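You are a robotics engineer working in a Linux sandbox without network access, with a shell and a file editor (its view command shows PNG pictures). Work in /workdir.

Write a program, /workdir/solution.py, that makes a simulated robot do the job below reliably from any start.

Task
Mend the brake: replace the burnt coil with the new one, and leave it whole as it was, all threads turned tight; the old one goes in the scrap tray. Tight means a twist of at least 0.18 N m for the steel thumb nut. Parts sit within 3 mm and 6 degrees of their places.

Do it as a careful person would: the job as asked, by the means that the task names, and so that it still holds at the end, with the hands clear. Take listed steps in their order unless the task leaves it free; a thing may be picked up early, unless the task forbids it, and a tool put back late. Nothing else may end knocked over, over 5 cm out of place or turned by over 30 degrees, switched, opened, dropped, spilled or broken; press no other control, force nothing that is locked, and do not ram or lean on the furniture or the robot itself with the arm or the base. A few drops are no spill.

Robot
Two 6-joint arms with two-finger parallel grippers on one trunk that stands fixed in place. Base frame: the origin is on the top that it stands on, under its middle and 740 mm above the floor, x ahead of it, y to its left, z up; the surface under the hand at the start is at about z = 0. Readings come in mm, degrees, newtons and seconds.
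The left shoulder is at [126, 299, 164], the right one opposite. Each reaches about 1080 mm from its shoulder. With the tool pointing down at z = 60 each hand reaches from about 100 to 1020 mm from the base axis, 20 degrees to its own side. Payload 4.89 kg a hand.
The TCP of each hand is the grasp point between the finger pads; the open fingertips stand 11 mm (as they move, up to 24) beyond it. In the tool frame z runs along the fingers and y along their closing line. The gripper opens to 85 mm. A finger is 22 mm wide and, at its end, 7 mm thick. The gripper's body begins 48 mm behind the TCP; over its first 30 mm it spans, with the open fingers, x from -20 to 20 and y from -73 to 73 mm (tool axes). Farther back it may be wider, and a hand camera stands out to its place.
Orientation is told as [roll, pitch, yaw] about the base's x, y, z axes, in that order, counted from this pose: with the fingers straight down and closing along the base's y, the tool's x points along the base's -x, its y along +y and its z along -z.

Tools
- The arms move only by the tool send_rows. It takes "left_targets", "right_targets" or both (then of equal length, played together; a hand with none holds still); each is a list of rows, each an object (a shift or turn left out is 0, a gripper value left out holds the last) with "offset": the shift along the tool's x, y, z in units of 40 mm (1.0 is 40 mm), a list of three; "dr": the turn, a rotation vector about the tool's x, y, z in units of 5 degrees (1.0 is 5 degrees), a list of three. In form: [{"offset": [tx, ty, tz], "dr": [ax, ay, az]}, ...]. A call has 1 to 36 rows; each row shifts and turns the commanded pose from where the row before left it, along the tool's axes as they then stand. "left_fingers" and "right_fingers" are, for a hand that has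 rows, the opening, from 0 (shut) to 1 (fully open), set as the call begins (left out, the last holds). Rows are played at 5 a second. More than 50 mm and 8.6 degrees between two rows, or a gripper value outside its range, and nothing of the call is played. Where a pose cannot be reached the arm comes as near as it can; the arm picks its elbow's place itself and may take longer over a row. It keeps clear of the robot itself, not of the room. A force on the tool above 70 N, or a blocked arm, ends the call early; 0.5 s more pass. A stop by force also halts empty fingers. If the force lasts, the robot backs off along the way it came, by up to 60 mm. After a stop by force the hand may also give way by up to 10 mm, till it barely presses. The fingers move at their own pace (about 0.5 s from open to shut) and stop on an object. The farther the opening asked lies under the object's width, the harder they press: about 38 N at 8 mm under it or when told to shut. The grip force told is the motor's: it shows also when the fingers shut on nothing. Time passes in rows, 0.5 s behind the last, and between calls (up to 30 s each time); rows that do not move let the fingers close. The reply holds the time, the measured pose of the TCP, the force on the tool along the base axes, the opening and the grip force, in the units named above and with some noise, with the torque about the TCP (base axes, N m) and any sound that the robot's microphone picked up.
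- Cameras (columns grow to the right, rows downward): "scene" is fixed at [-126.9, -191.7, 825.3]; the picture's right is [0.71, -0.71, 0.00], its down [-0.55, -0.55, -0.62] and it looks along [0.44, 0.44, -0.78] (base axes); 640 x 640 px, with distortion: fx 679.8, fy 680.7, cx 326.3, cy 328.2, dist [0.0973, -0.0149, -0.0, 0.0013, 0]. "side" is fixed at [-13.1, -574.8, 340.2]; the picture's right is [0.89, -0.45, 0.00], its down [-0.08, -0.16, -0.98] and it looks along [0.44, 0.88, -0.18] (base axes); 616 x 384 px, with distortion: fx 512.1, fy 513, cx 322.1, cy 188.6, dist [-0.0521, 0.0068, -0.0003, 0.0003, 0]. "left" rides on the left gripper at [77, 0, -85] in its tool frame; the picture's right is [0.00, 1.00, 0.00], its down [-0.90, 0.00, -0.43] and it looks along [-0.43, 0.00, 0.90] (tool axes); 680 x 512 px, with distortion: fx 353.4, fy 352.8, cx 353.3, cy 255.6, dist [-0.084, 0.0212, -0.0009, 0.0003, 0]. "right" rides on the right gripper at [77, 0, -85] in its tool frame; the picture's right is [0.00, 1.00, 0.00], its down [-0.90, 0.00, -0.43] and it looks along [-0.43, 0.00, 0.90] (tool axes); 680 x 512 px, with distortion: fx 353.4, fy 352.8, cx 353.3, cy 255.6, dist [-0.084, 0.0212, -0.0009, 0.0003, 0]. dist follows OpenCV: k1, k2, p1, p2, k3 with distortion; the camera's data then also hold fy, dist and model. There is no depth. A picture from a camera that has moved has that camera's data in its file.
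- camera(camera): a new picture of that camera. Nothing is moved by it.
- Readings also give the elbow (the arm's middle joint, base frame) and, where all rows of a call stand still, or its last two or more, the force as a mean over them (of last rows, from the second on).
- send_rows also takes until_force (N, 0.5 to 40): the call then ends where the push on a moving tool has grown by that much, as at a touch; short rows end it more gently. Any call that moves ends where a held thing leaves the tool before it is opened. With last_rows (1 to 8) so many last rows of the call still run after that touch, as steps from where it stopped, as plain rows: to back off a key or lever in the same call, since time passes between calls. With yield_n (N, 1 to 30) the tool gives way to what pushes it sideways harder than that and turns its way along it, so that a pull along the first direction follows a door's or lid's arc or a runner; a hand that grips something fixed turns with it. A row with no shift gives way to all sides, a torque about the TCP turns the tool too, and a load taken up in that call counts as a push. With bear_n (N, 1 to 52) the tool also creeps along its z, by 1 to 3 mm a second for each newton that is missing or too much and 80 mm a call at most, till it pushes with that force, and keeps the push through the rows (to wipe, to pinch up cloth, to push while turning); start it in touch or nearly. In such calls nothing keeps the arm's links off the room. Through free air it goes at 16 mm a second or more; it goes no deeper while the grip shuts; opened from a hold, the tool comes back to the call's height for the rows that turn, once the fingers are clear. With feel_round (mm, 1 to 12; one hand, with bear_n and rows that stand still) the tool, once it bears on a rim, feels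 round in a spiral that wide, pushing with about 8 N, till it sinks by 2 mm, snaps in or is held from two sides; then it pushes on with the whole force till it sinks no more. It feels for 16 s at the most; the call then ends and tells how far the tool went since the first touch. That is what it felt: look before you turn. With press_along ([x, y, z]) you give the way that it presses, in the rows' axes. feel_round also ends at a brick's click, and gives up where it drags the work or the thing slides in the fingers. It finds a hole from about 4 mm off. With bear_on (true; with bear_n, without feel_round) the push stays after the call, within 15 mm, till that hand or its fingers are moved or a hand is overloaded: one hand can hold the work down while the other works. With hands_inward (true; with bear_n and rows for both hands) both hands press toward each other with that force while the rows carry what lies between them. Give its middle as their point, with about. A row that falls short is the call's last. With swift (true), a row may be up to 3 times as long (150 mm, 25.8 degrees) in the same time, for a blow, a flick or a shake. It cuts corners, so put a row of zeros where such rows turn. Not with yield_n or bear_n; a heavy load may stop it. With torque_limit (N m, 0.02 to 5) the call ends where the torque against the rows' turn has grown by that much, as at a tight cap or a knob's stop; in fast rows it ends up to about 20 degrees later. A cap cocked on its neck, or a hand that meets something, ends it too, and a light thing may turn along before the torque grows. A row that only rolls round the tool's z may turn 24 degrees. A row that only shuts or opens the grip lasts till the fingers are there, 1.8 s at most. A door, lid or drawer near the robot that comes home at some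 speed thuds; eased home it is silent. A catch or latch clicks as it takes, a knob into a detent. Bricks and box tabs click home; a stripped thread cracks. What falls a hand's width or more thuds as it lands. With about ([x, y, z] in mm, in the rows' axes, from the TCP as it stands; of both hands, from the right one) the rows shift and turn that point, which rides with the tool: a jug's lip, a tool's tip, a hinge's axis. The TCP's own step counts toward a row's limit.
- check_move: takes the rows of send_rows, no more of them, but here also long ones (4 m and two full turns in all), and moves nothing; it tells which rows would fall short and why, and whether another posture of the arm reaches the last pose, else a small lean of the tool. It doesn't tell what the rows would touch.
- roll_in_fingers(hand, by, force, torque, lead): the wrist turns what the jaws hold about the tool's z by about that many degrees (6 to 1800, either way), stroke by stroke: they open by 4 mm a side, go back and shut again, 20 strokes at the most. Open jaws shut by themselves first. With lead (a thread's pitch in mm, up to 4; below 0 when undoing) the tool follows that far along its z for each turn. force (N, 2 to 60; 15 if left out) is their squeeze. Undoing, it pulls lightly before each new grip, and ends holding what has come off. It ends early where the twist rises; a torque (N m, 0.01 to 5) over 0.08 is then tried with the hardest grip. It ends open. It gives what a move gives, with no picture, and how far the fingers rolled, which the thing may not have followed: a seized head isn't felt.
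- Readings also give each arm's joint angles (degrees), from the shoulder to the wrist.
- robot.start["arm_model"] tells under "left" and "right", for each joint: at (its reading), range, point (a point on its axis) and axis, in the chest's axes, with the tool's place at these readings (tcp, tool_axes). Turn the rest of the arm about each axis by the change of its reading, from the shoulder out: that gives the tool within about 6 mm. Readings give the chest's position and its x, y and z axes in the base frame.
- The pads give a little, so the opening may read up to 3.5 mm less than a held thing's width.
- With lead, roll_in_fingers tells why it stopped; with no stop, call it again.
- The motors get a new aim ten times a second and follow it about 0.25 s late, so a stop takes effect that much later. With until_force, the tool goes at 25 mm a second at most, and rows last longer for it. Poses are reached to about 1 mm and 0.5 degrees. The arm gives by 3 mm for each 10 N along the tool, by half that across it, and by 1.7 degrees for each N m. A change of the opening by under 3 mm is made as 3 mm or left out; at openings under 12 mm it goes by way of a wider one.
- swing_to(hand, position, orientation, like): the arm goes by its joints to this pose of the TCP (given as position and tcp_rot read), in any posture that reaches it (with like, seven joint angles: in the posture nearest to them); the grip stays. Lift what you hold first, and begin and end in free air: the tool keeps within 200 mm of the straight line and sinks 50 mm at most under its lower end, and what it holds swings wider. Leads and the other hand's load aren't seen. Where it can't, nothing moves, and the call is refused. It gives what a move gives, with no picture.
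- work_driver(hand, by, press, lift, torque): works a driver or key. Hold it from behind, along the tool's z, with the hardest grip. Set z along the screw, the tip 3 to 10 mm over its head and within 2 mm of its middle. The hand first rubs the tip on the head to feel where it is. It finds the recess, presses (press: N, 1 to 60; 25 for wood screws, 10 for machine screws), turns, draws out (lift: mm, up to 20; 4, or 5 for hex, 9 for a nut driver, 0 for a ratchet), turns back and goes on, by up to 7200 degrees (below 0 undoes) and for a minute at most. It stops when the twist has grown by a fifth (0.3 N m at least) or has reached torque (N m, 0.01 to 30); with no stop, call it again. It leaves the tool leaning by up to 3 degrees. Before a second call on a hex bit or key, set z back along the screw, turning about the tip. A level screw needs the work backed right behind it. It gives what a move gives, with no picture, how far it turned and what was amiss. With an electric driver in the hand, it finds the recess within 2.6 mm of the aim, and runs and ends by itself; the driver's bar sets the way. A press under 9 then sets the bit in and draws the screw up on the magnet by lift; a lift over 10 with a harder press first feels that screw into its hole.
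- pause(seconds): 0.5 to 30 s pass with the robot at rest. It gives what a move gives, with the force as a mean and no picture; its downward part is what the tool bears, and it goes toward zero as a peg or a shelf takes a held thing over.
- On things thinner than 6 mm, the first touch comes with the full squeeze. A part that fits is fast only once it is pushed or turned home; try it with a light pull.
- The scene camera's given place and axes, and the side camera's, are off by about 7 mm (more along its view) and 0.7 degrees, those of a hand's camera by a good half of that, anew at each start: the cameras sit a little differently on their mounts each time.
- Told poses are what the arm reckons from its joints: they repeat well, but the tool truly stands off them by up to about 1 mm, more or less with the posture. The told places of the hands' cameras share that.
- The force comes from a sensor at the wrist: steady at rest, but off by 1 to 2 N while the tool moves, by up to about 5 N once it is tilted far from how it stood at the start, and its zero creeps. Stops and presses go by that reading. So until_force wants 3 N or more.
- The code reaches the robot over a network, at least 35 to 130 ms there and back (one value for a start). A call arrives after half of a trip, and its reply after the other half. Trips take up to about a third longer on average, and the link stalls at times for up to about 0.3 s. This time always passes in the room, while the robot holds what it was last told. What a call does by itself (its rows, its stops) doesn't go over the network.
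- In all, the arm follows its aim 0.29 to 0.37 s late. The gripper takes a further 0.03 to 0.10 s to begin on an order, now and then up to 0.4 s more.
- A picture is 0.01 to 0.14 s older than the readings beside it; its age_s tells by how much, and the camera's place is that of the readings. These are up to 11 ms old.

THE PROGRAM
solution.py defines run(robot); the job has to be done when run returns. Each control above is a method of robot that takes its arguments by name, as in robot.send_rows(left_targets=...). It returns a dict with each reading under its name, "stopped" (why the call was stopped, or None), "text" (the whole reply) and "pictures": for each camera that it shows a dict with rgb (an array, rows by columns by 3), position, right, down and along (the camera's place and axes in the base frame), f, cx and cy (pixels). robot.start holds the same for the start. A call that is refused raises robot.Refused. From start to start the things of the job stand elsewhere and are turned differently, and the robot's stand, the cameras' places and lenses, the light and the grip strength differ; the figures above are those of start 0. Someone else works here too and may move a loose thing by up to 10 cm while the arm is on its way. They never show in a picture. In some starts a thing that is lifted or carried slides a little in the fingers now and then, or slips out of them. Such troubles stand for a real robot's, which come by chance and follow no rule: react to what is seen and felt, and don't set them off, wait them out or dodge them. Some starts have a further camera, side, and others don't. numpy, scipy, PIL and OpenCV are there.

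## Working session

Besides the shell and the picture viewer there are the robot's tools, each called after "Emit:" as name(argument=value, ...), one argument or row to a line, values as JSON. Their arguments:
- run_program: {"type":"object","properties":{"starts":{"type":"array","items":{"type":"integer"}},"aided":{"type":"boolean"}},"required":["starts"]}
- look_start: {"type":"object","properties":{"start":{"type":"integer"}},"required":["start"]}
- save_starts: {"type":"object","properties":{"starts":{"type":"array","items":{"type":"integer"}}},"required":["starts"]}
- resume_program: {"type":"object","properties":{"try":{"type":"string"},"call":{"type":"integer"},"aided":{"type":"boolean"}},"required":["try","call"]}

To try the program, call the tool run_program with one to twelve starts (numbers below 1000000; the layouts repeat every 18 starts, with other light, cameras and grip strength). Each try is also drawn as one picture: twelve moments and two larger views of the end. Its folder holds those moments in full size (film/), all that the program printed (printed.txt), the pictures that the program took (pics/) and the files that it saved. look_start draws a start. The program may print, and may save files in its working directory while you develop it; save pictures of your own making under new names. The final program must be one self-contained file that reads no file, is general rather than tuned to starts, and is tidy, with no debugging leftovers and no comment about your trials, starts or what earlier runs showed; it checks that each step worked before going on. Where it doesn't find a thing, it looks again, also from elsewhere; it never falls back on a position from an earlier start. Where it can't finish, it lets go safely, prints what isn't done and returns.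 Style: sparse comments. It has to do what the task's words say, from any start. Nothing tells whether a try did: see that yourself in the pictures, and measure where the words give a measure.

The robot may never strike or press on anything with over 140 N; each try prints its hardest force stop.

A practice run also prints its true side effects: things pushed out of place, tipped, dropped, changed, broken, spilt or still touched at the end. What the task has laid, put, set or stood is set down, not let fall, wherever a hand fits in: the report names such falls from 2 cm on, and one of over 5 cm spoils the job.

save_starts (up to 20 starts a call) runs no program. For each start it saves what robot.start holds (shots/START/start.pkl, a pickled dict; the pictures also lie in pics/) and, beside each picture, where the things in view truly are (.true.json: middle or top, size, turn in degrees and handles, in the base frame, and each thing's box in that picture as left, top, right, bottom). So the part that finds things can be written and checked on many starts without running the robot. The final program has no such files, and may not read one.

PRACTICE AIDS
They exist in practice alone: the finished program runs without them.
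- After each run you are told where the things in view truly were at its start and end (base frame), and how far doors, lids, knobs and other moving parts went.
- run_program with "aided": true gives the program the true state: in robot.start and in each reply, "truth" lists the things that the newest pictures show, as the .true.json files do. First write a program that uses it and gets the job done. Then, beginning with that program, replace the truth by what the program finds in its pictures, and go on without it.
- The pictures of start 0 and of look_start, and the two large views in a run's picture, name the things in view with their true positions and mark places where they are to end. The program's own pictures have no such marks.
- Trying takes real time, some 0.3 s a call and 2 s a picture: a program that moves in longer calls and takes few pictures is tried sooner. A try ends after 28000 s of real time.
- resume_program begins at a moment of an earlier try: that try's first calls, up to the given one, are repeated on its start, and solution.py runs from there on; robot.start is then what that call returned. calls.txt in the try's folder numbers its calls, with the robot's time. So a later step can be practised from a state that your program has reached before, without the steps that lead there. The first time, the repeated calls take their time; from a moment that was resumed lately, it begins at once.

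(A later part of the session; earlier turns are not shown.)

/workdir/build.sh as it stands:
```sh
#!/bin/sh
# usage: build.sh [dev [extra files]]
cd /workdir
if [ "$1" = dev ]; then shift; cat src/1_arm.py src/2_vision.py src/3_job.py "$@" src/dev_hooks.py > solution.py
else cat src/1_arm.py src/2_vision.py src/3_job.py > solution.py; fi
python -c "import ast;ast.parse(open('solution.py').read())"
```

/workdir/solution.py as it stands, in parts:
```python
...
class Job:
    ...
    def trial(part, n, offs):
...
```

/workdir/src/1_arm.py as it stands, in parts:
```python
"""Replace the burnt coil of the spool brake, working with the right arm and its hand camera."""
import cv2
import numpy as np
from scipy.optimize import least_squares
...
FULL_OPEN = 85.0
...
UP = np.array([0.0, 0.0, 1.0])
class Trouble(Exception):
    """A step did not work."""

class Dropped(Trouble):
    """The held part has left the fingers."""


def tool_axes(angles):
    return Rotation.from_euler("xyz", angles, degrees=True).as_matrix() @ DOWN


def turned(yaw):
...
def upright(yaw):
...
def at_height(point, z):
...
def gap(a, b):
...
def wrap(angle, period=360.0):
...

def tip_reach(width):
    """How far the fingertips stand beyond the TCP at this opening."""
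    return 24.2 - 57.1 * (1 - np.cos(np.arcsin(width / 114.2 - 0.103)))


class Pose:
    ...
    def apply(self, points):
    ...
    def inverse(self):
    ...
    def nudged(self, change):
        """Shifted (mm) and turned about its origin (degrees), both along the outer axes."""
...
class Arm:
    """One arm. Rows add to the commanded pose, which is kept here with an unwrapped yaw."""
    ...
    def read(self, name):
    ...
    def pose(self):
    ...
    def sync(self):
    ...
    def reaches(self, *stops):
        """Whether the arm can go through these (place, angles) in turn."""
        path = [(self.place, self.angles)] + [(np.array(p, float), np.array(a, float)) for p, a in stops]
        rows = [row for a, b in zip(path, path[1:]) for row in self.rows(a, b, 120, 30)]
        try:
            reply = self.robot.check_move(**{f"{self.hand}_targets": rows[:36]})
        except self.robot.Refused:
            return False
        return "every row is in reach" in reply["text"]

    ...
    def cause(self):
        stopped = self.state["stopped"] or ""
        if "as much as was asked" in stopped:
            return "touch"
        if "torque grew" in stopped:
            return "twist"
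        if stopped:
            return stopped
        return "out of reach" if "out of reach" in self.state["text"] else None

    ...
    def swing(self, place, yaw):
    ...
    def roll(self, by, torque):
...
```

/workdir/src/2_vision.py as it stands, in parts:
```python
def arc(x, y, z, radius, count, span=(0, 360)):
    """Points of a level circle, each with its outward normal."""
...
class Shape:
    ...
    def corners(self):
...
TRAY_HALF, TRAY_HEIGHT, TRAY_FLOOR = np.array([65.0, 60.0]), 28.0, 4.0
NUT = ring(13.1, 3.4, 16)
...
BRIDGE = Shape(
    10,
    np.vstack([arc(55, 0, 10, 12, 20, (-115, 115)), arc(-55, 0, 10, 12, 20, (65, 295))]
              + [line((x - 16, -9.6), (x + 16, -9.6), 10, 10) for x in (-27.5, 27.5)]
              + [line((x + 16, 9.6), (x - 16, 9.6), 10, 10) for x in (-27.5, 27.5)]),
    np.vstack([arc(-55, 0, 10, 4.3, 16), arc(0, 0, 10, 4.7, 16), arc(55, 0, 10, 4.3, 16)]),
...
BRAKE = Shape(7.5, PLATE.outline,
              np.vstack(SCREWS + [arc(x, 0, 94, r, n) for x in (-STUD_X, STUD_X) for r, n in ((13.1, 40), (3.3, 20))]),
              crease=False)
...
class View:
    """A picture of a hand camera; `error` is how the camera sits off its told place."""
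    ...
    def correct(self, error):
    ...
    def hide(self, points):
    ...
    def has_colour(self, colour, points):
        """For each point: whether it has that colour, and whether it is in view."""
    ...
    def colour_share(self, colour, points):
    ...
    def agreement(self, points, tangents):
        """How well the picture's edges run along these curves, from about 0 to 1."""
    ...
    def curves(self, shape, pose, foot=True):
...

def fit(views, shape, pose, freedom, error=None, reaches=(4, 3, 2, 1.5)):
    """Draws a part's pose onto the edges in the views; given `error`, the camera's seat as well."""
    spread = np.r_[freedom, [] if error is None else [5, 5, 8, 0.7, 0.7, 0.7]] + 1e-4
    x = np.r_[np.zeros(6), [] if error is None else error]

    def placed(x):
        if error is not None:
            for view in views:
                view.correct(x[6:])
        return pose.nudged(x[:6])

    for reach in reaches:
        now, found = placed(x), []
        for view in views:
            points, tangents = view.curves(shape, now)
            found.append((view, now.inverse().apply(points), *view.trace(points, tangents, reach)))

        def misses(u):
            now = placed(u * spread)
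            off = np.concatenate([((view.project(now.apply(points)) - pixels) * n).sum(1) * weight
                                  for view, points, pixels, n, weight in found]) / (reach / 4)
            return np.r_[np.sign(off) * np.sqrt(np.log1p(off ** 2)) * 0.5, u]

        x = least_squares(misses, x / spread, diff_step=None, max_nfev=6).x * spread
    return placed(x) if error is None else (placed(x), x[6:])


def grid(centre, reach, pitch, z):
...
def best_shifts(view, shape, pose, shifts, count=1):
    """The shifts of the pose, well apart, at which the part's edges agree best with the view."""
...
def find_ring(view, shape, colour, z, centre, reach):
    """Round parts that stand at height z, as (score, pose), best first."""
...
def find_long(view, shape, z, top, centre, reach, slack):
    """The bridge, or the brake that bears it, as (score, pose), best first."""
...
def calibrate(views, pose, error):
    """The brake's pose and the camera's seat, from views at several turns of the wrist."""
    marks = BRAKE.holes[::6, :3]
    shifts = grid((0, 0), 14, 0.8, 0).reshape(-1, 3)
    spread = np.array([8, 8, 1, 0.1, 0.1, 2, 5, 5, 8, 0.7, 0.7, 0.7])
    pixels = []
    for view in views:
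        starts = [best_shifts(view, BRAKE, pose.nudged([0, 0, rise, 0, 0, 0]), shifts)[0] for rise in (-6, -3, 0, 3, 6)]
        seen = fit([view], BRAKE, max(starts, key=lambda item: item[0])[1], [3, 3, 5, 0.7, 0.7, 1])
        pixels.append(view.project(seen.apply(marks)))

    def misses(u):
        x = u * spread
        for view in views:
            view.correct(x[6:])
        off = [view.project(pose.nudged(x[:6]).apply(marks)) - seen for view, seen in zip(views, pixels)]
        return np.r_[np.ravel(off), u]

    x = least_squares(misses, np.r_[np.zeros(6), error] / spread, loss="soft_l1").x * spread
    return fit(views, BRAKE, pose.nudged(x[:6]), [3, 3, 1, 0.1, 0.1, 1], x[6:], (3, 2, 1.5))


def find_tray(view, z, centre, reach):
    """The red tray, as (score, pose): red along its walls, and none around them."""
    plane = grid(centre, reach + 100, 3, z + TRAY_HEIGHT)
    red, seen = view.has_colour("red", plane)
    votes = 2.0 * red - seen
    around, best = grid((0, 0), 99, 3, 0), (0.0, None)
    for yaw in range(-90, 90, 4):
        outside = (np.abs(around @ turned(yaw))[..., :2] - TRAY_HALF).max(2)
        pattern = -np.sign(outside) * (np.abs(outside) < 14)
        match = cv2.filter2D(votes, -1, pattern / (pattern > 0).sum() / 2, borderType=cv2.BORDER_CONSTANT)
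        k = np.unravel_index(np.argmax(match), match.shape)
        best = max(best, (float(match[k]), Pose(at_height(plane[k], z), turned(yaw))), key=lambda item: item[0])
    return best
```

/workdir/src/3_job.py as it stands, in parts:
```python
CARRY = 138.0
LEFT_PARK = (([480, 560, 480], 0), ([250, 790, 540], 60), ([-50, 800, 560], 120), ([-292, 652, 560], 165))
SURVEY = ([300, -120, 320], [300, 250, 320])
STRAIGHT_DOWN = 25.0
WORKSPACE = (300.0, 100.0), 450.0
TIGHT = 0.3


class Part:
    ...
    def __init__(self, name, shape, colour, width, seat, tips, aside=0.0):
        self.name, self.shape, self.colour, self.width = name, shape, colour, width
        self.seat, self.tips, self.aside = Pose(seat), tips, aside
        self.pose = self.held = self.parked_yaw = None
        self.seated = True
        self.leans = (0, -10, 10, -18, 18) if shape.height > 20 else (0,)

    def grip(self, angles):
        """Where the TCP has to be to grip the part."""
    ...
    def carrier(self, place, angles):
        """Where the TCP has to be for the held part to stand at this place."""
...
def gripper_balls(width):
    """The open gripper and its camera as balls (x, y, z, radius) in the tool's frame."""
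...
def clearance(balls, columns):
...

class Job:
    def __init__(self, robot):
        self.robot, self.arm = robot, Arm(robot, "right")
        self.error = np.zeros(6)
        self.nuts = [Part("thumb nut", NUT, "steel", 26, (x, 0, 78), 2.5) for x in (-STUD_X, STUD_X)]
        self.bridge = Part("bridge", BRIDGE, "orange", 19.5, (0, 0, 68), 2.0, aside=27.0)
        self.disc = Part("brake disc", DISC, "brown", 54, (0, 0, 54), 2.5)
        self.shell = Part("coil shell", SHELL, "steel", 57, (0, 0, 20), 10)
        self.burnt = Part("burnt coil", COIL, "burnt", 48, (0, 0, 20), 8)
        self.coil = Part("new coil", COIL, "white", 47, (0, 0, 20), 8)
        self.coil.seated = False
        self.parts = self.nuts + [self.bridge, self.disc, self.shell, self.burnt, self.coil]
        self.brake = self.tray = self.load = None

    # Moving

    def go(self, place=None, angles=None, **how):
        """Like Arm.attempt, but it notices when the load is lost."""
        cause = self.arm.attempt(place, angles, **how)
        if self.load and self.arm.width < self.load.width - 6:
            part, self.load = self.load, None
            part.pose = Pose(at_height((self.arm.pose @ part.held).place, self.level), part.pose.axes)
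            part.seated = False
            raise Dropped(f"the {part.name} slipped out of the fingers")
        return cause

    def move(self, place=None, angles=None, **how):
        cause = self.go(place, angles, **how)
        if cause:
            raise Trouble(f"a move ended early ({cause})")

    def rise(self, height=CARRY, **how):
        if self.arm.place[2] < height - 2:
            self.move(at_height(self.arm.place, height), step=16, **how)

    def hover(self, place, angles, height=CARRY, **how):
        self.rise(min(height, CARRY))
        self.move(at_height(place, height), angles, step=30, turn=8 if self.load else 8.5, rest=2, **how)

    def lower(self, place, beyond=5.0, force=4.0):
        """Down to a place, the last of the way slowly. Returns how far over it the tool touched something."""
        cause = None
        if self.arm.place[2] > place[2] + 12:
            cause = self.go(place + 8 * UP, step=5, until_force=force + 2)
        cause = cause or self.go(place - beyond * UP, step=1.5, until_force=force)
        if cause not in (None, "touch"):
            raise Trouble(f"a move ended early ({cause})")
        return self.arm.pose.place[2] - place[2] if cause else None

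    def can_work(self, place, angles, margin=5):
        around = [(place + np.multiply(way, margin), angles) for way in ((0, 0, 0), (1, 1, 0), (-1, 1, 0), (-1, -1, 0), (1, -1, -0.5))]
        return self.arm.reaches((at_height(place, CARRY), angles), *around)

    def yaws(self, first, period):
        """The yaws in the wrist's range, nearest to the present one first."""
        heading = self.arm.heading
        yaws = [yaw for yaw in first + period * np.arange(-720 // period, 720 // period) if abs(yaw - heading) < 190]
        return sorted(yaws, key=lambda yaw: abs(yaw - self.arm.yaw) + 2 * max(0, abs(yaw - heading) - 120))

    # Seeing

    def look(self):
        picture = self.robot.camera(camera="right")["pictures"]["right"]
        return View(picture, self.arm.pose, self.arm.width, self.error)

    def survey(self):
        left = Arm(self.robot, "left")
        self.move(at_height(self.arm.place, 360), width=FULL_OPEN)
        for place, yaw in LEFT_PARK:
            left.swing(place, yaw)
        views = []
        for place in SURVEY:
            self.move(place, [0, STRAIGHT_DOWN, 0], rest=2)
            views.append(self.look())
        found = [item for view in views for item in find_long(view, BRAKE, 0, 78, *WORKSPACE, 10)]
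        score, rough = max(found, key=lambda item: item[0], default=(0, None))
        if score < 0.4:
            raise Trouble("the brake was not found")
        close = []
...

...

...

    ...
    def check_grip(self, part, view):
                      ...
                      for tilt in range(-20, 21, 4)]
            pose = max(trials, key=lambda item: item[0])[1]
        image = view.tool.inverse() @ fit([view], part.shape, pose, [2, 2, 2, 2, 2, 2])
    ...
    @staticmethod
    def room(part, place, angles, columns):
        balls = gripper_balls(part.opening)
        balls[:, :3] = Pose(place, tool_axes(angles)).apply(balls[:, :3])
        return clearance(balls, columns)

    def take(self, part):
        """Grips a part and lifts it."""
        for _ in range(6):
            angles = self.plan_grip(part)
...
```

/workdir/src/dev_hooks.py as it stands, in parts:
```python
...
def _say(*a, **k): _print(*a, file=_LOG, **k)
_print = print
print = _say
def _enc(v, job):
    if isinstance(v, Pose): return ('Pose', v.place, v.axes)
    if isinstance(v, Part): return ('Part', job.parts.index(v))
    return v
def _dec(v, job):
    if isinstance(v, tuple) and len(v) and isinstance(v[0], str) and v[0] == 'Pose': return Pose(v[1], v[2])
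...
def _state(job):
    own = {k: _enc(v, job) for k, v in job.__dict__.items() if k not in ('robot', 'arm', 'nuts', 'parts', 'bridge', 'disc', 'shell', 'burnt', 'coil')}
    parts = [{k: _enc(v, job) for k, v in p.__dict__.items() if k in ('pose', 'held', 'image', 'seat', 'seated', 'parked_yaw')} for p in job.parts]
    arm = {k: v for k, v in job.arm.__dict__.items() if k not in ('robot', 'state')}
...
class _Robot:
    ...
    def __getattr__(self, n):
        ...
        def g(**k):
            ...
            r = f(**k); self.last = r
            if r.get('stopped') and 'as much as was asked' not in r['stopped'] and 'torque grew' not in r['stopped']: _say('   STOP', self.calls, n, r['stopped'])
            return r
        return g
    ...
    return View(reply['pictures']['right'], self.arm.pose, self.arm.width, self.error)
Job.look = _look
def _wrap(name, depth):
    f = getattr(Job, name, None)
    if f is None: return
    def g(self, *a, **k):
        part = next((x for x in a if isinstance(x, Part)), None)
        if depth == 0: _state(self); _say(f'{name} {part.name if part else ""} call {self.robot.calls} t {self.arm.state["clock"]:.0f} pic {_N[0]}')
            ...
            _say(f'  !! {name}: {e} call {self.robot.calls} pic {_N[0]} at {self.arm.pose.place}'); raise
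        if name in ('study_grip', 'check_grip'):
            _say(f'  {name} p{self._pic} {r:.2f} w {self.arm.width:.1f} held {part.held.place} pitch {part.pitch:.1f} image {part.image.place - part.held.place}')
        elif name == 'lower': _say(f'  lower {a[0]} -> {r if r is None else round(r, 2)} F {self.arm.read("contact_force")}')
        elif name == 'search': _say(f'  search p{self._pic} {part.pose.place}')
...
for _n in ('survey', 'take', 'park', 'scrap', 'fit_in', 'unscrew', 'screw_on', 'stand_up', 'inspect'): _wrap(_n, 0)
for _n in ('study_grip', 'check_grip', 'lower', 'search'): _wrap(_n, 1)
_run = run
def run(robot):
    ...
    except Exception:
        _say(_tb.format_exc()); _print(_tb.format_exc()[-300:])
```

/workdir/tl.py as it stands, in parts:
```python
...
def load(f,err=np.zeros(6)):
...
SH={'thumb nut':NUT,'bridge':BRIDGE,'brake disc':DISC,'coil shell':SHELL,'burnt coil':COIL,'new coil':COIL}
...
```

```bash
cd /workdir
cat > t8.py <<'E'
from tl import *
pics=pickle.load(open('held.pkl','rb'))
def marks(view,shape,pose):
    p,t=view.curves(shape,pose,foot=False); inv=view.tool.inverse()
    k=np.abs(t@view.tool.axes[:,1])>0.6; p,t=p[k],t[k]
    way=np.cross(t,pose.axes[:,2])
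    steps=np.arange(-1,1.01,.1)
    sc=np.array([view.agreement((p+s*way)[:,None],t[:,None]) for s in steps])
    p=p+steps[sc.argmax(0)][:,None]*way; k=sc.max(0)>0.5
    return inv.apply(p[k]),t[k]@inv.axes.T
def like(view,m,d=np.zeros(6),c=0):
    p,t=m; q=Pose([0,0,0]).nudged(d); p=q.apply(p-c)+c
    return view.agreement(view.tool.apply(p)+np.arange(-.75,.8,.25)[:,None,None]*view.tool.axes[:,2],t@view.tool.axes.T).max()
for n,l in pics.items():
    if n=='burnt coil': continue
    R=[]
    for f,h in l:
        a=load(f); b=load(f[:-7]+'%03d.pkl'%(int(f[-7:-4])+1)); sh=SH[n]; po=a.tool@Pose(h[1],h[2])
        if n=='thumb nut': po=Pose(po.place-[0,0,3.5],po.axes)
        po=fit([a],sh,best_shifts(a,sh,po,grid((0,0),4,.3,0).reshape(-1,3))[0][1],[2,2,1,1,1,2])
        m=marks(a,sh,po); c=np.array([0,0,12.])
        R.append([len(m[0]),like(a,m)]+[like(b,m,np.array(d,float),c) for d in ([0]*6,[0,0,-2,0,0,0],[0,0,-3,0,0,0],[0,0,-5,0,0,0],[2,0,0,0,0,0],[-2,0,0,0,0,0],[0,0,0,0,6,0],[0,0,0,0,-6,0])])
    R=np.array(R); R[:,2:]/=R[:,1:2]
    print(n,len(R)); print(' min',R.min(0)); print(' max',R.max(0))
E
python t8.py
```

```text
thumb nut 16
 min [40.    0.81  0.62  0.31  0.09 -0.07 -0.    0.2   0.47  0.41]
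 max [43.    0.89  1.    0.91  0.51  0.2   0.73  0.78  0.84  0.83]
bridge 14
 min [32.    0.91  0.74  0.34  0.22  0.09  0.16  0.1   0.19  0.18]
 max [44.    0.96  0.99  0.9   0.6   0.39  0.69  0.71  0.45  0.3 ]
brake disc 15
 min [35.    0.79  0.62  0.26  0.05 -0.12  0.19  0.06  0.28  0.34]
 max [44.    0.87  1.03  0.87  0.61  0.34  0.78  0.85  0.6   0.57]
coil shell 16
 min [48.    0.87  0.58  0.26  0.23  0.12  0.31  0.3   0.38  0.32]
 max [55.    0.93  0.9   0.73  0.52  0.41  0.67  0.72  0.59  0.66]
new coil 8
 min [40.    0.94  0.87  0.11  0.07  0.02  0.29  0.19  0.39  0.33]
 max [44.    0.97  1.01  0.81  0.42  0.11  0.94  0.75  0.51  0.46]
```

```bash
cd /workdir && cp src/3_job.py src/old_job1.py && python - <<'E'
s=open('src/1_arm.py').read()
s=s.replace('''class Dropped(Trouble):
    """The held part has left the fingers."""
''','''class Dropped(Trouble):
    """The held part has left the fingers."""


class BadGrip(Trouble):
    """The held part has to be set down and gripped anew."""
''')
s=s.replace('''        rows = [row for a, b in zip(path, path[1:]) for row in self.rows(a, b, 120, 30)]
        try:
            reply = self.robot.check_move(**{f"{self.hand}_targets": rows[:36]})
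''','''        for scale in (1, 2, 4, 8):
            rows = [row for a, b in zip(path, path[1:]) for row in self.rows(a, b, 30 * scale, 10 * scale)]
            if len(rows) <= 36:
                break
        try:
            reply = self.robot.check_move(**{f"{self.hand}_targets": rows})
''')
s=s.replace('''    def move(self, place=None, angles=None, **how):
        cause = self.attempt(place, angles, **how)
        if cause:
            raise Trouble(f"a move of the {self.hand} arm ended early ({cause})")

    def fingers(self, width):
        self.attempt(width=width)

''','''    def feel_round(self, reach):
        self.state = self.robot.send_rows(**{f"{self.hand}_targets": [{}] * 3}, bear_n=8, feel_round=reach)
        self.sync()

''')
s=s.replace('''        if "torque grew" in stopped:
            return "twist"
''','''        if "torque grew" in stopped:
            return "twist"
        if "left the tool" in stopped:
            return "dropped"
''')
open('src/1_arm.py','w').write(s)

s=open('src/3_job.py').read()
head=s[:s.index('    # Moving')]
head=head.replace("self.pose = self.held = self.parked_yaw = None","self.pose = self.held = self.marks = self.parked_yaw = None")
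head=head.replace("TIGHT = 0.3\n","THREAD = 6.0\nTORQUES = (0.3, 0.23)\n")
head=head.replace('''        self.brake = self.tray = self.load = None
''','''        self.brake = self.tray = self.load = self.fixtures = self.spots = None
        self.level = 0.0
''')
body='''    # Moving

    def go(self, place=None, angles=None, **how):
        """Like Arm.attempt, but it notices when the load is lost."""
        cause = self.arm.attempt(place, angles, **how)
        if self.load and (cause == "dropped" or self.arm.width < self.load.width - 7):
            part, self.load = self.load, None
            part.pose = Pose(at_height((self.arm.pose @ part.held).place, self.level), turned(part.pose.yaw))
            part.seated = False
            raise Dropped(f"the {part.name} slipped out of the fingers")
        return cause

    def move(self, place=None, angles=None, **how):
        cause = self.go(place, angles, **how)
        if cause:
            raise Trouble(f"a move ended early ({cause})")

    def rise(self, height=CARRY, **how):
        if self.arm.place[2] < height - 2:
            self.move(at_height(self.arm.place, height), step=16, **how)

    def hover(self, place, angles, height=CARRY, **how):
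        self.rise(min(height, CARRY))
        self.move(at_height(place, height), angles, step=30, rest=2, **how)

    def lower(self, place, angles=None, beyond=5.0):
        """Down to a place, the last of the way slowly. Returns how far over it the tool touched something."""
        cause = None
        for height, step, force in ((max(self.arm.place[2] - 20 - place[2], 8), 5, 6), (8, 5, 6), (-beyond, 1.5, 4)):
            if not cause and self.arm.place[2] > place[2] + height + 1:
                cause = self.go(place + height * UP, angles, step=step, until_force=force)
        if cause not in (None, "touch"):
            raise Trouble(f"a move ended early ({cause})")
        return self.arm.pose.place[2] - place[2] if cause else None

    def can_work(self, place, angles, margin=5):
        ways = ((0, 0, 0), (1, 1, 0), (-1, 1, 0), (-1, -1, 0), (1, -1, -0.5))
        return self.arm.reaches((at_height(self.arm.place, max(CARRY, self.arm.place[2])), self.arm.angles),
                                (at_height(place, CARRY), angles),
                                *[(place + np.multiply(way, margin), angles) for way in ways])

    def yaws(self, first, period):
        """The yaws in the wrist's range, nearest to the present one first."""
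        heading = self.arm.heading
        yaws = [yaw for yaw in first + period * np.arange(-720 // period, 720 // period) if abs(yaw - heading) < 190]
        return sorted(yaws, key=lambda yaw: abs(yaw - self.arm.yaw) + 2 * max(0, abs(yaw - heading) - 120))

    # Seeing

    def look(self):
        picture = self.robot.camera(camera="right")["pictures"]["right"]
        return View(picture, self.arm.pose, self.arm.width, self.error)

    def overviews(self, stations):
        """Looks straight down from each of these places that is in reach."""
        angles = [0, STRAIGHT_DOWN, 0]
        for station in stations:
            self.rise()
            if self.arm.reaches((station, angles)):
                self.hover(station, angles, station[2], width=None if self.load else FULL_OPEN)
                yield self.look()

    def survey(self):
        self.move(at_height(self.arm.place, 360))
        left = Arm(self.robot, "left")
        for place, yaw in LEFT_PARK:
            left.swing(place, yaw)
        views, rough = [], (0, None)
        for view in self.overviews(STATIONS):
            views.append(view)
            rough = best([rough] + find_long(view, BRAKE, 0, 78, *WORKSPACE, 10))
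            if len(views) > 1 and rough[0] > 0.45:
                break
        else:
            raise Trouble("the brake was not found")
        close = self.measure_brake(rough[1])
        for view in views:
            view.correct(self.error)
        for part in self.parts:
            part.pose = self.brake @ part.seat
        self.coil.pose = Pose(at_height(WORKSPACE[0], -100))
        self.find_tray(views)
        self.search(self.coil, views, STATIONS[::-1])
        self.map_bench(views + close)

    def measure_brake(self, rough):
        """Measures the brake and how the camera is seated, from close views all round."""
        for turn in (0, 30):
            views = []
            for angles, height in [([0, STRAIGHT_DOWN, turn], 170)] + [(upright(yaw + turn), 150) for yaw in (-90, 0, 180, 90)]:
                if self.arm.reaches((at_height(rough.place, height), angles)):
                    self.hover(rough.place, angles, height)
                    views.append(self.look())
            if len(views) > 2:
                pose, error = calibrate(views, rough, self.error)
                if min(view.score(BRAKE, pose) for view in views) > 0.4:
                    self.brake, self.level, self.error = Pose(pose.place, turned(pose.yaw)), pose.place[2], error
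                    return views
        raise Trouble("the brake could not be measured")

    def find_tray(self, views):
        for batch in chain([views], ([view] for view in self.overviews(STATIONS))):
            score, pose = best(find_tray(view, self.level, *WORKSPACE) for view in batch)
            if score > 0.6:
                self.tray = pose
                return
        raise Trouble("the scrap tray was not found")

    def map_bench(self, views):
        """Notes where the bench is bare, and takes all that is not known as tall."""
        plane = grid(*WORKSPACE, 5, self.level)
        bare = np.any([view.has_colour("bench", plane)[0] for view in views], 0)
        known = np.linalg.norm(plane - self.coil.pose.place, axis=2) < 55
        for pose, half in ((self.brake, (95, 55)), (self.tray, TRAY_HALF)):
            known |= (np.abs(pose.inverse().apply(plane))[..., :2] < np.add(half, 20)).all(2)
        square = np.ones((3, 3), np.uint8)
        taken = cv2.morphologyEx((~bare & ~known).astype(np.uint8), cv2.MORPH_OPEN, square)
        self.fixtures = plane[taken > cv2.erode(taken, square)] + 200 * UP
        self.spots = plane[::2, ::2][taken[::2, ::2] == 0]

    def columns(self, but):
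        """All that stands on the bench, as points of its top."""
        brake = np.array([(x, y, 12) for x in np.linspace(-95, 95, 20) for y in np.linspace(-55, 55, 12)], float)
        brake[(np.abs(brake[:, :2]) < (82, 42)).all(1), 2] = 22
        brake[np.linalg.norm(brake[:, :2], axis=1) < 30, 2] = 70
        brake[(np.abs(brake[:, :2]) < (68, 14)).all(1), 2] = 95
        tray = [(x, y, TRAY_HEIGHT) for x in np.linspace(-65, 65, 14) for y in np.linspace(-60, 60, 13)]
        loose = [part.pose.apply(np.vstack([part.shape.outline[::2, :3], part.shape.face[::3]]))
                 for part in self.parts if not part.seated and part is not but]
        return np.vstack([self.fixtures, self.brake.apply(brake), self.tray.apply(tray)] + loose)

    def sightings(self, view, part, centre, reach):
        """Where the part may stand on the bench, as (score, pose)."""
        if part is self.bridge:
            found = [(score, pose.nudged([0, 0, 0, 0, 0, 180 * (abs(wrap(pose.yaw - part.pose.yaw)) > 90)]))
                     for score, pose in find_long(view, BRIDGE, self.level, self.level + 10, centre, reach + 70, 6)]
        else:
            around = arc(0, 0, 0, part.width / 2 + 14, 24)[:, :3]
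            found = [(score, Pose(pose.place, turned(part.pose.yaw)))
                     for score, pose in find_ring(view, part.shape, part.colour, self.level, centre, reach)
                     if view.colour_share("bench", pose.apply(around)) > 0.3]
        twins = [other.pose.place for other in self.parts if other is not part and other.shape is part.shape]
        return [(score, pose) for score, pose in found
                if score > 0.5 and all(np.linalg.norm(pose.place - twin) > 10 for twin in twins)]

    def search(self, part, views, stations):
        """Finds a part on the bench: in these views, or else from those places."""
        last = part.pose.place
        for batch in chain([views], ([view] for view in self.overviews(stations))):
            found = [(score - gap(pose.place, last) / 2000, pose) for view in batch for score, pose
                     in self.sightings(view, part, *(WORKSPACE if view.tool.place[2] > 200 else (last, 130)))]
            if found:
                part.pose = best(found)[1]
                return
        raise Trouble(f"the {part.name} was not found")

    def study_grip(self, part):
        """Notes how a part that still stands lies in the fingers. Returns whether it is seen there."""
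        view = self.look()
        tool, held = view.tool, view.tool.inverse() @ part.pose
        held.place[1] = 0
        if part is self.bridge:
            held.axes = turned(-wrap(held.yaw, 180)) @ held.axes
        shifts = np.array([tool.axes @ (x, y, 0) for x in np.arange(-9, 9, 0.25) for y in np.arange(-1, 1.1, 0.25)])
        seen = fit([view], part.shape, best_shifts(view, part.shape, tool @ held, shifts)[0][1], [2, 2, 0, 0, 0, 2])
        ahead, clear = tool.inverse().apply(seen.place)[0], view.score(part.shape, seen) > 0.4
        if clear and abs(ahead - held.place[0]) > 1.5:
            held.place[0] = ahead
        part.held, part.marks = held, Marks(view, part.shape, seen)
        return clear

    # Handling

    def plan_grip(self, part):
        """The tool's angles for gripping a part: in reach, and as clear of other things as may be."""
        if part.seated:
            options = [upright(yaw) for yaw in self.yaws(self.brake.yaw, 180)]
        else:
            yaws = self.yaws(part.pose.yaw, 180) if part is self.bridge else self.yaws(part.parked_yaw or 0, 15)
            if part.parked_yaw is not None:
                yaws.sort(key=lambda yaw: abs(yaw - part.parked_yaw))
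            columns = self.columns(part)
            options = sorted((np.array([0, pitch, yaw]) for pitch in part.leans for yaw in yaws),
                             key=lambda a: abs(a[1]) / 2 - min(room(part, part.grip(a), a, columns), 8))
        for angles in options:
            if self.can_work(part.grip(angles), angles):
                return angles
        raise Trouble(f"the {part.name} is out of reach")

    def take(self, part):
        """Grips a part and lifts it."""
        for _ in range(8):
            angles = self.plan_grip(part)
            self.hover(part.grip(angles), angles, width=part.opening)
            if not part.seated:
                last = part.pose
                self.search(part, [self.look()], [at_height(last.place, 280), *STATIONS])
                if gap(last.place, part.pose.place) > 8 or self.arm.place[2] > CARRY + 2:
                    continue
                if part is self.bridge:
                    angles[2] += wrap(part.pose.yaw - angles[2], 180)
            if self.lower(part.grip(angles), angles, beyond=0) is None:
                self.go(width=0, rest=3)
                if -4.5 < self.arm.width - part.width < 2.5 and (self.study_grip(part) or part.seated):
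                    self.load, part.seated = part, False
                    self.move(self.arm.place + 12 * UP, step=4)
                    self.rise()
                    return
                self.go(width=part.opening, rest=2)
            self.rise()
        raise Trouble(f"the {part.name} could not be gripped")

    def let_go(self, level):
        part, self.load = self.load, None
        pose = self.arm.pose @ part.held
        part.pose = Pose(at_height(pose.place, level), turned(pose.yaw))
        self.move(width=part.opening, rest=2)
        self.rise(rest=2)

    def free_spots(self, part):
        """Places on the bench where the held part and the hand have room, nearest first."""
        columns = self.columns(part)
        if not self.coil.seated and part is not self.coil:
            columns = np.vstack([columns, self.coil.pose.apply(arc(0, 0, 30, 45, 24)[:, :3])])
        foot = part.held.apply(part.shape.outline[::4, :3] * [1, 1, 0])
        yaws = self.yaws(self.arm.yaw, 45)[:5]
        for spot in sorted(self.spots, key=lambda spot: gap(spot, self.brake.place + [40, 0, 0])):
            distances = np.linalg.norm(columns[:, :2] - spot[:2], axis=1)
            if spot[0] < 110 or distances.min() < 30:
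                continue
            near = columns[distances < distances.min() + 150]
            for yaw in yaws:
                angles = np.array([0, part.pitch, yaw])
                place = part.carrier(spot, angles)
                body = np.c_[Pose(place, tool_axes(angles)).apply(foot), np.zeros(len(foot))]
                if clearance(body, near) > 22 and room(part, place, angles, near) > 15:
                    if self.can_work(place, angles, 25):
                        yield spot, angles
                    break

    def look_past(self, part):
        """A view without the held part, and whether that has slid in the fingers."""
        view = self.look()
        slid = not part.marks.match(view)
        view.hide((view.tool @ part.held).apply(part.shape.corners() * (1.3 if slid else 1.06)))
        return view, slid

    def park(self, part):
        """Sets the held part down on a bare piece of the bench."""
        for _ in range(6):
            spot, angles = next(self.free_spots(part), (None, None))
            if spot is None:
                break
            place = part.carrier(spot, angles)
            self.hover(place, angles)
            view, slid = self.look_past(part)
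            outline = part.shape.outline[:, :3] @ (view.tool.axes @ part.held.axes).T
            bare, seen = view.has_colour("bench", np.vstack([spot + outline * [k, k, 0] for k in (0.5, 1, 1.25)]))
            if (seen & ~bare).sum() < 6:
                over = self.lower(place, beyond=12)
                if over is not None and (over < 6 or not part.marks.match(self.look())):
                    part.parked_yaw = angles[2]
                    self.let_go(self.level)
                    return
                self.rise()
            self.fixtures = np.vstack([self.fixtures, arc(*spot[:2], 35, 30, 12)[:, :3]])
        raise Trouble(f"no free place was found for the {part.name}")

    def scrap(self, part):
        """Sets the held part down in the tray."""
        for _ in range(6):
            floor = self.tray.place + UP * TRAY_FLOOR
            options = (np.array([0, part.pitch + lean, yaw]) for lean in part.leans for yaw in self.yaws(self.tray.yaw, 45))
            angles = next((a for a in options if self.can_work(part.carrier(floor, a), a)), None)
            if angles is None:
                raise Trouble("the scrap tray is out of reach")
            place = part.carrier(floor, angles)
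            self.hover(place, angles, 170)
            view, _ = self.look_past(part)
            self.find_tray([view])
            if gap(self.tray.place, floor) < 15 and self.arm.place[2] < 200:
                over = self.lower(place, beyond=12)
                if over is not None and (over < 14 or not part.marks.match(self.look())):
                    self.let_go(floor[2])
                    return
        raise Trouble("the burnt coil could not be set down in the tray")

    def fit_in(self, part):
        """Lowers the held part into its seat, feeling for the way in where it lands on a rim."""
        seat = self.brake @ part.seat
        turn = (self.arm.pose @ part.held).yaw - self.arm.yaw
        yaws = sorted(self.yaws(self.brake.yaw, 180), key=lambda yaw: abs(wrap(yaw + turn - seat.yaw)) > 90)
        options = (np.array([0, part.pitch, yaw]) for yaw in yaws)
        angles = next((a for a in options if self.can_work(part.carrier(seat.place, a), a)), None)
        if angles is None:
            raise BadGrip(f"the {part.name} cannot be brought to its seat")
        place = part.carrier(seat.place, angles)
        self.hover(place, angles)
        if self.look_past(part)[1]:
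            raise BadGrip(f"the {part.name} slid in the fingers")
        over = self.lower(place)
        if over is not None and over > 1.5 and part.marks.match(self.look()):
            self.arm.feel_round(4)
            over = self.lower(at_height(self.arm.place, place[2]))
        if over is None or abs(over) > 3:
            raise BadGrip(f"the {part.name} would not go into its seat")
        self.let_go(seat.place[2])
        part.pose, part.seated = seat, True

    # Threads

    def stroke_ends(self, place):
        """The yaws between which the wrist can turn at this place."""
        heading = self.arm.heading
        low, high = (next((heading + way * span for span in (165, 135, 105, 75, 45)
                           if self.arm.reaches((place, upright(heading)), (place, upright(heading + way * span)))), heading)
                     for way in (-1, 1))
        if high - low < 90:
            raise Trouble("there is no room to turn the thumb nut")
        return low, high

    def on_thread(self):
        """Tries with a light pull whether the gripped nut is on its thread."""
        self.go(rest=3)
        self.arm.place[2] = self.arm.pose.place[2]
        place, force = self.arm.place.copy(), self.arm.read("contact_force")[2]
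        self.go(place + 2.5 * UP, rest=3)
        if self.arm.pose.place[2] - place[2] > 1.2 and force - self.arm.read("contact_force")[2] < 3:
            return False
        self.go(place)
        return True

    def regrip(self, nut, place, yaw):
        """Opens, turns back to this yaw and grips the nut again."""
        self.go(width=nut.width + 10, rest=2)
        self.arm.sync()
        self.move(place, upright(yaw), turn=23)
        self.go(width=0, rest=3)
        if not -4.5 < self.arm.width - nut.width < 2.5:
            raise Trouble("the thumb nut is not between the fingers")

    def unscrew(self, nut):
        """Turns a nut off its stud and lifts it."""
        self.hover(nut.pose.place, upright(self.yaws(self.brake.yaw, 180)[0]), width=nut.width + 10)
        nut.pose = fit([self.look()], NUT, nut.pose, [1, 1, 0, 0, 0, 0])
        nut.seat = self.brake.inverse() @ nut.pose
        start = place = nut.grip(upright(0))
        low, high = self.stroke_ends(place)
        self.move(angles=upright(low), turn=23)
        if self.lower(place, beyond=0) is not None:
            raise Trouble("the fingers do not fit round the thumb nut")
        while place[2] - start[2] < 2 * THREAD:
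            self.regrip(nut, place, low)
            place = place + UP * (high - low) / 360
            self.move(place, upright(high), turn=23)
            if not self.on_thread():
                nut.pose = nut.pose.nudged(np.r_[self.arm.pose.place - start, 0, 0, 0])
                self.study_grip(nut)
                self.load, nut.seated = nut, False
                self.rise()
                return
        raise Trouble("the thumb nut would not come off")

    def start_thread(self, nut, place, low, high):
        """Sets the held nut on its stud and gives it a first turn under a light push."""
        for attempt in range(3):
            self.move(at_height(nut.carrier(place, upright(high)), CARRY), upright(high), rest=2)
            if self.look_past(nut)[1] or abs(nut.held.place[0]) > 1.5:
                break
            over = self.lower(nut.carrier(place, upright(high)))
            if over is None or abs(over) > 4:
                break
            if over > 1.2 or attempt:
                self.arm.feel_round(2)
            cause = self.go(self.arm.place - 1.5 * UP) or self.go(self.arm.place - UP, upright(low), turn=15, torque_limit=0.15)
            if cause:
                self.move(self.arm.place + UP, upright(high), turn=15)
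            if self.on_thread():
                return
            self.rise()
        raise BadGrip("the thumb nut would not start on its thread")

    def screw_on(self, nut):
        """Turns the held nut down its stud and tightens it."""
        seat = self.brake @ nut.seat
        home = seat.place + UP * (nut.tips + tip_reach(nut.width))
        self.hover(seat.place, upright(self.arm.yaw))
        low, high = self.stroke_ends(home)
        self.start_thread(nut, seat.place + THREAD * UP, low, high)
        self.load, nut.pose = None, seat
        turns = (high - low) / 360
        while turns < 2 * THREAD:
            self.regrip(nut, home + UP * max(THREAD - turns, 0), high)
            cause = self.go(self.arm.place - UP * (high - low) / 360, upright(low), turn=23, torque_limit=0.15)
            turns += (high - self.arm.yaw) / 360
            if cause == "twist" and any(self.arm.roll(90, torque) for torque in TORQUES):
                break
        self.move(width=nut.width + 10, rest=2)
        self.rise()
        if abs(turns - THREAD) > 2:
            raise Trouble(f"the thumb nut did not come tight where it should, but after {turns:.1f} turns")
        nut.seated = True

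    # The job

    def bring(self, part, put):
        """Takes a part and puts it somewhere; where it slides or drops on the way, begins again."""
        for _ in range(8):
            try:
                if self.load:
                    self.rise()
                    self.park(part)
                (self.unscrew if part in self.nuts and part.seated else self.take)(part)
                put(part)
                return
            except (BadGrip, Dropped) as trouble:
                print(trouble)
        raise Trouble(f"the {part.name} could not be put in its place")

    def inspect(self):
        """Checks from above that the bridge and both nuts are where they were."""
        self.hover(self.brake.place, upright(self.yaws(self.brake.yaw + 90, 180)[0]), 160, width=FULL_OPEN)
        view = self.look()
        for part in self.nuts + [self.bridge]:
            pose = fit([view], part.shape, part.pose, [1, 1, 1, 1, 1, 1])
            print(part.name, view.score(part.shape, pose), pose.place - part.pose.place)

    def steps(self):
        yield "finding the brake, the new coil and the tray", self.survey
        for part in self.nuts + [self.bridge, self.disc, self.shell]:
            yield f"taking off the {part.name}", partial(self.bring, part, self.park)
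        yield "putting the burnt coil in the tray", partial(self.bring, self.burnt, self.scrap)
        for part in (self.coil, self.shell, self.disc, self.bridge):
            yield f"fitting the {part.name}", partial(self.bring, part, self.fit_in)
        for nut in self.nuts:
            yield "tightening a thumb nut", partial(self.bring, nut, self.screw_on)
        yield "checking the brake", self.inspect

    def withdraw(self):
        """Sets down what is still held, and takes the hand clear."""
        with suppress(Trouble, self.robot.Refused):
            if self.load:
                self.rise()
                self.park(self.load)
        with suppress(Trouble, self.robot.Refused):
            if self.load:
                self.lower(at_height(self.arm.place, self.level))
            self.load = None
            self.go(width=min(self.arm.width + 12, FULL_OPEN), rest=2)
            self.rise(250)


def run(robot):
    job = Job(robot)
    steps = list(job.steps())
    for done, (_, step) in enumerate(steps):
        try:
            step()
        except (Trouble, robot.Refused) as trouble:
            print(f"Stopped: {trouble}. Not done: " + "; ".join(name for name, _ in steps[done:]) + ".")
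            break
    else:
        print("The brake is mended.")
    job.withdraw()
'''
head=head.replace("SURVEY = ([300, -120, 320], [300, 250, 320])","STATIONS = ([300, -120, 320], [300, 250, 320], [400, 380, 380], [400, 70, 380], [400, -220, 380], [230, 70, 360])")
head=head.replace('''class Job:''','''def room(part, place, angles, columns):
    """How much room the hand has when it is open round a part."""
    balls = gripper_balls(part.opening)
    balls[:, :3] = Pose(place, tool_axes(angles)).apply(balls[:, :3])
    return clearance(balls, columns)


class Job:''')
open('src/3_job.py','w').write(head+body)

s=open('src/1_arm.py').read()
s=s.replace('import cv2\n','from contextlib import suppress\nfrom functools import partial\nfrom itertools import chain\n\nimport cv2\n',1)
s=s.replace('''def tip_reach(width):''','''def best(scored):
    return max(scored, key=lambda item: item[0])


def tip_reach(width):''')
open('src/1_arm.py','w').write(s)
s=open('src/2_vision.py').read()
s=s.replace("max(trials, key=lambda item: item[0])","best(trials)").replace("max(starts, key=lambda item: item[0])","best(starts)")
s=s.replace('''    around, best = grid((0, 0), 99, 3, 0), (0.0, None)
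''','''    around, found = grid((0, 0), 99, 3, 0), []
''').replace('''        best = max(best, (float(match[k]), Pose(at_height(plane[k], z), turned(yaw))), key=lambda item: item[0])
    return best
''','''        found.append((float(match[k]), Pose(at_height(plane[k], z), turned(yaw))))
    return best(found)
''')
s=s.replace('''def fit(views,''','''class Marks:
    """The edges of a gripped part that would move in the picture if it slid, kept in the tool's frame."""

    def __init__(self, view, shape, pose):
        points, tangents = view.curves(shape, pose, foot=False)
        across = np.abs(tangents @ view.tool.axes[:, 1]) > 0.6
        points, tangents = points[across], tangents[across]
        trials = points + np.linspace(-1, 1, 21)[:, None, None] * np.cross(tangents, pose.axes[:, 2])
        scores = np.array([view.agreement(trial[:, None], tangents[:, None]) for trial in trials])
        clear = scores.max(0) >= min(0.5, np.median(scores.max(0)))
        self.points = view.tool.inverse().apply(trials[scores.argmax(0), np.arange(len(points))][clear])
        self.tangents = tangents[clear] @ view.tool.axes
        self.first = self.likeness(view)

    def likeness(self, view):
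        points = view.tool.apply(self.points + np.linspace(-0.75, 0.75, 7)[:, None, None] * UP)
        return view.agreement(points, self.tangents @ view.tool.axes.T).max()

    def match(self, view):
        return self.likeness(view) > 0.5 * self.first


def fit(views,''',1)
open('src/2_vision.py','w').write(s)

s=open('src/dev_hooks.py').read()
s=s.replace("""        if name in ('study_grip', 'check_grip'):
            _say(f'  {name} p{self._pic} {r:.2f} w {self.arm.width:.1f} held {part.held.place} pitch {part.pitch:.1f} image {part.image.place - part.held.place}')
""","""        if name == 'study_grip':
            _say(f'  {name} p{self._pic} {r} w {self.arm.width:.1f} held {part.held.place} angles {self.arm.angles}')
        elif name == 'look_past': _say(f'  past p{self._pic} slid {r[1]} {part.marks.ratio:.2f}')
        elif name == 'on_thread': _say('T' if r else 'free', end=' ')
""").replace("for _n in ('study_grip', 'check_grip', 'lower', 'search')","for _n in ('study_grip', 'look_past', 'lower', 'search', 'on_thread')")
s=s.replace("Job.look = _look\n","""Job.look = _look
def _match(self, view):
    self.ratio = self.likeness(view) / self.first
    return self.ratio > 0.5
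Marks.match = _match
""")
s=s.replace("    if isinstance(v, Part): return ('Part', job.parts.index(v))\n","    if isinstance(v, Part): return ('Part', job.parts.index(v))\n    if isinstance(v, Marks): return ('Marks', v.__dict__)\n")
s=s.replace("    return v\ndef _state","    if isinstance(v, tuple) and len(v) and isinstance(v[0], str) and v[0] == 'Marks':\n        m = Marks.__new__(Marks); m.__dict__.update(v[1]); return m\n    return v\ndef _state")
s=s.replace("'held', 'image',","'held', 'marks',")
s=s.replace("and 'torque grew' not in r['stopped']:","and 'torque grew' not in r['stopped'] and 'rose to the torque' not in r['stopped']:").replace("r['stopped'])\n            return r","r['stopped'][:110])\n            return r")
s=s.replace("_print(_tb.format_exc()[-300:])","_print('CRASH')")
open('src/dev_hooks.py','w').write(s)
E
./build.sh dev && python -m pyflakes solution.py 2>/dev/null | head
```

```text
(no output)
```

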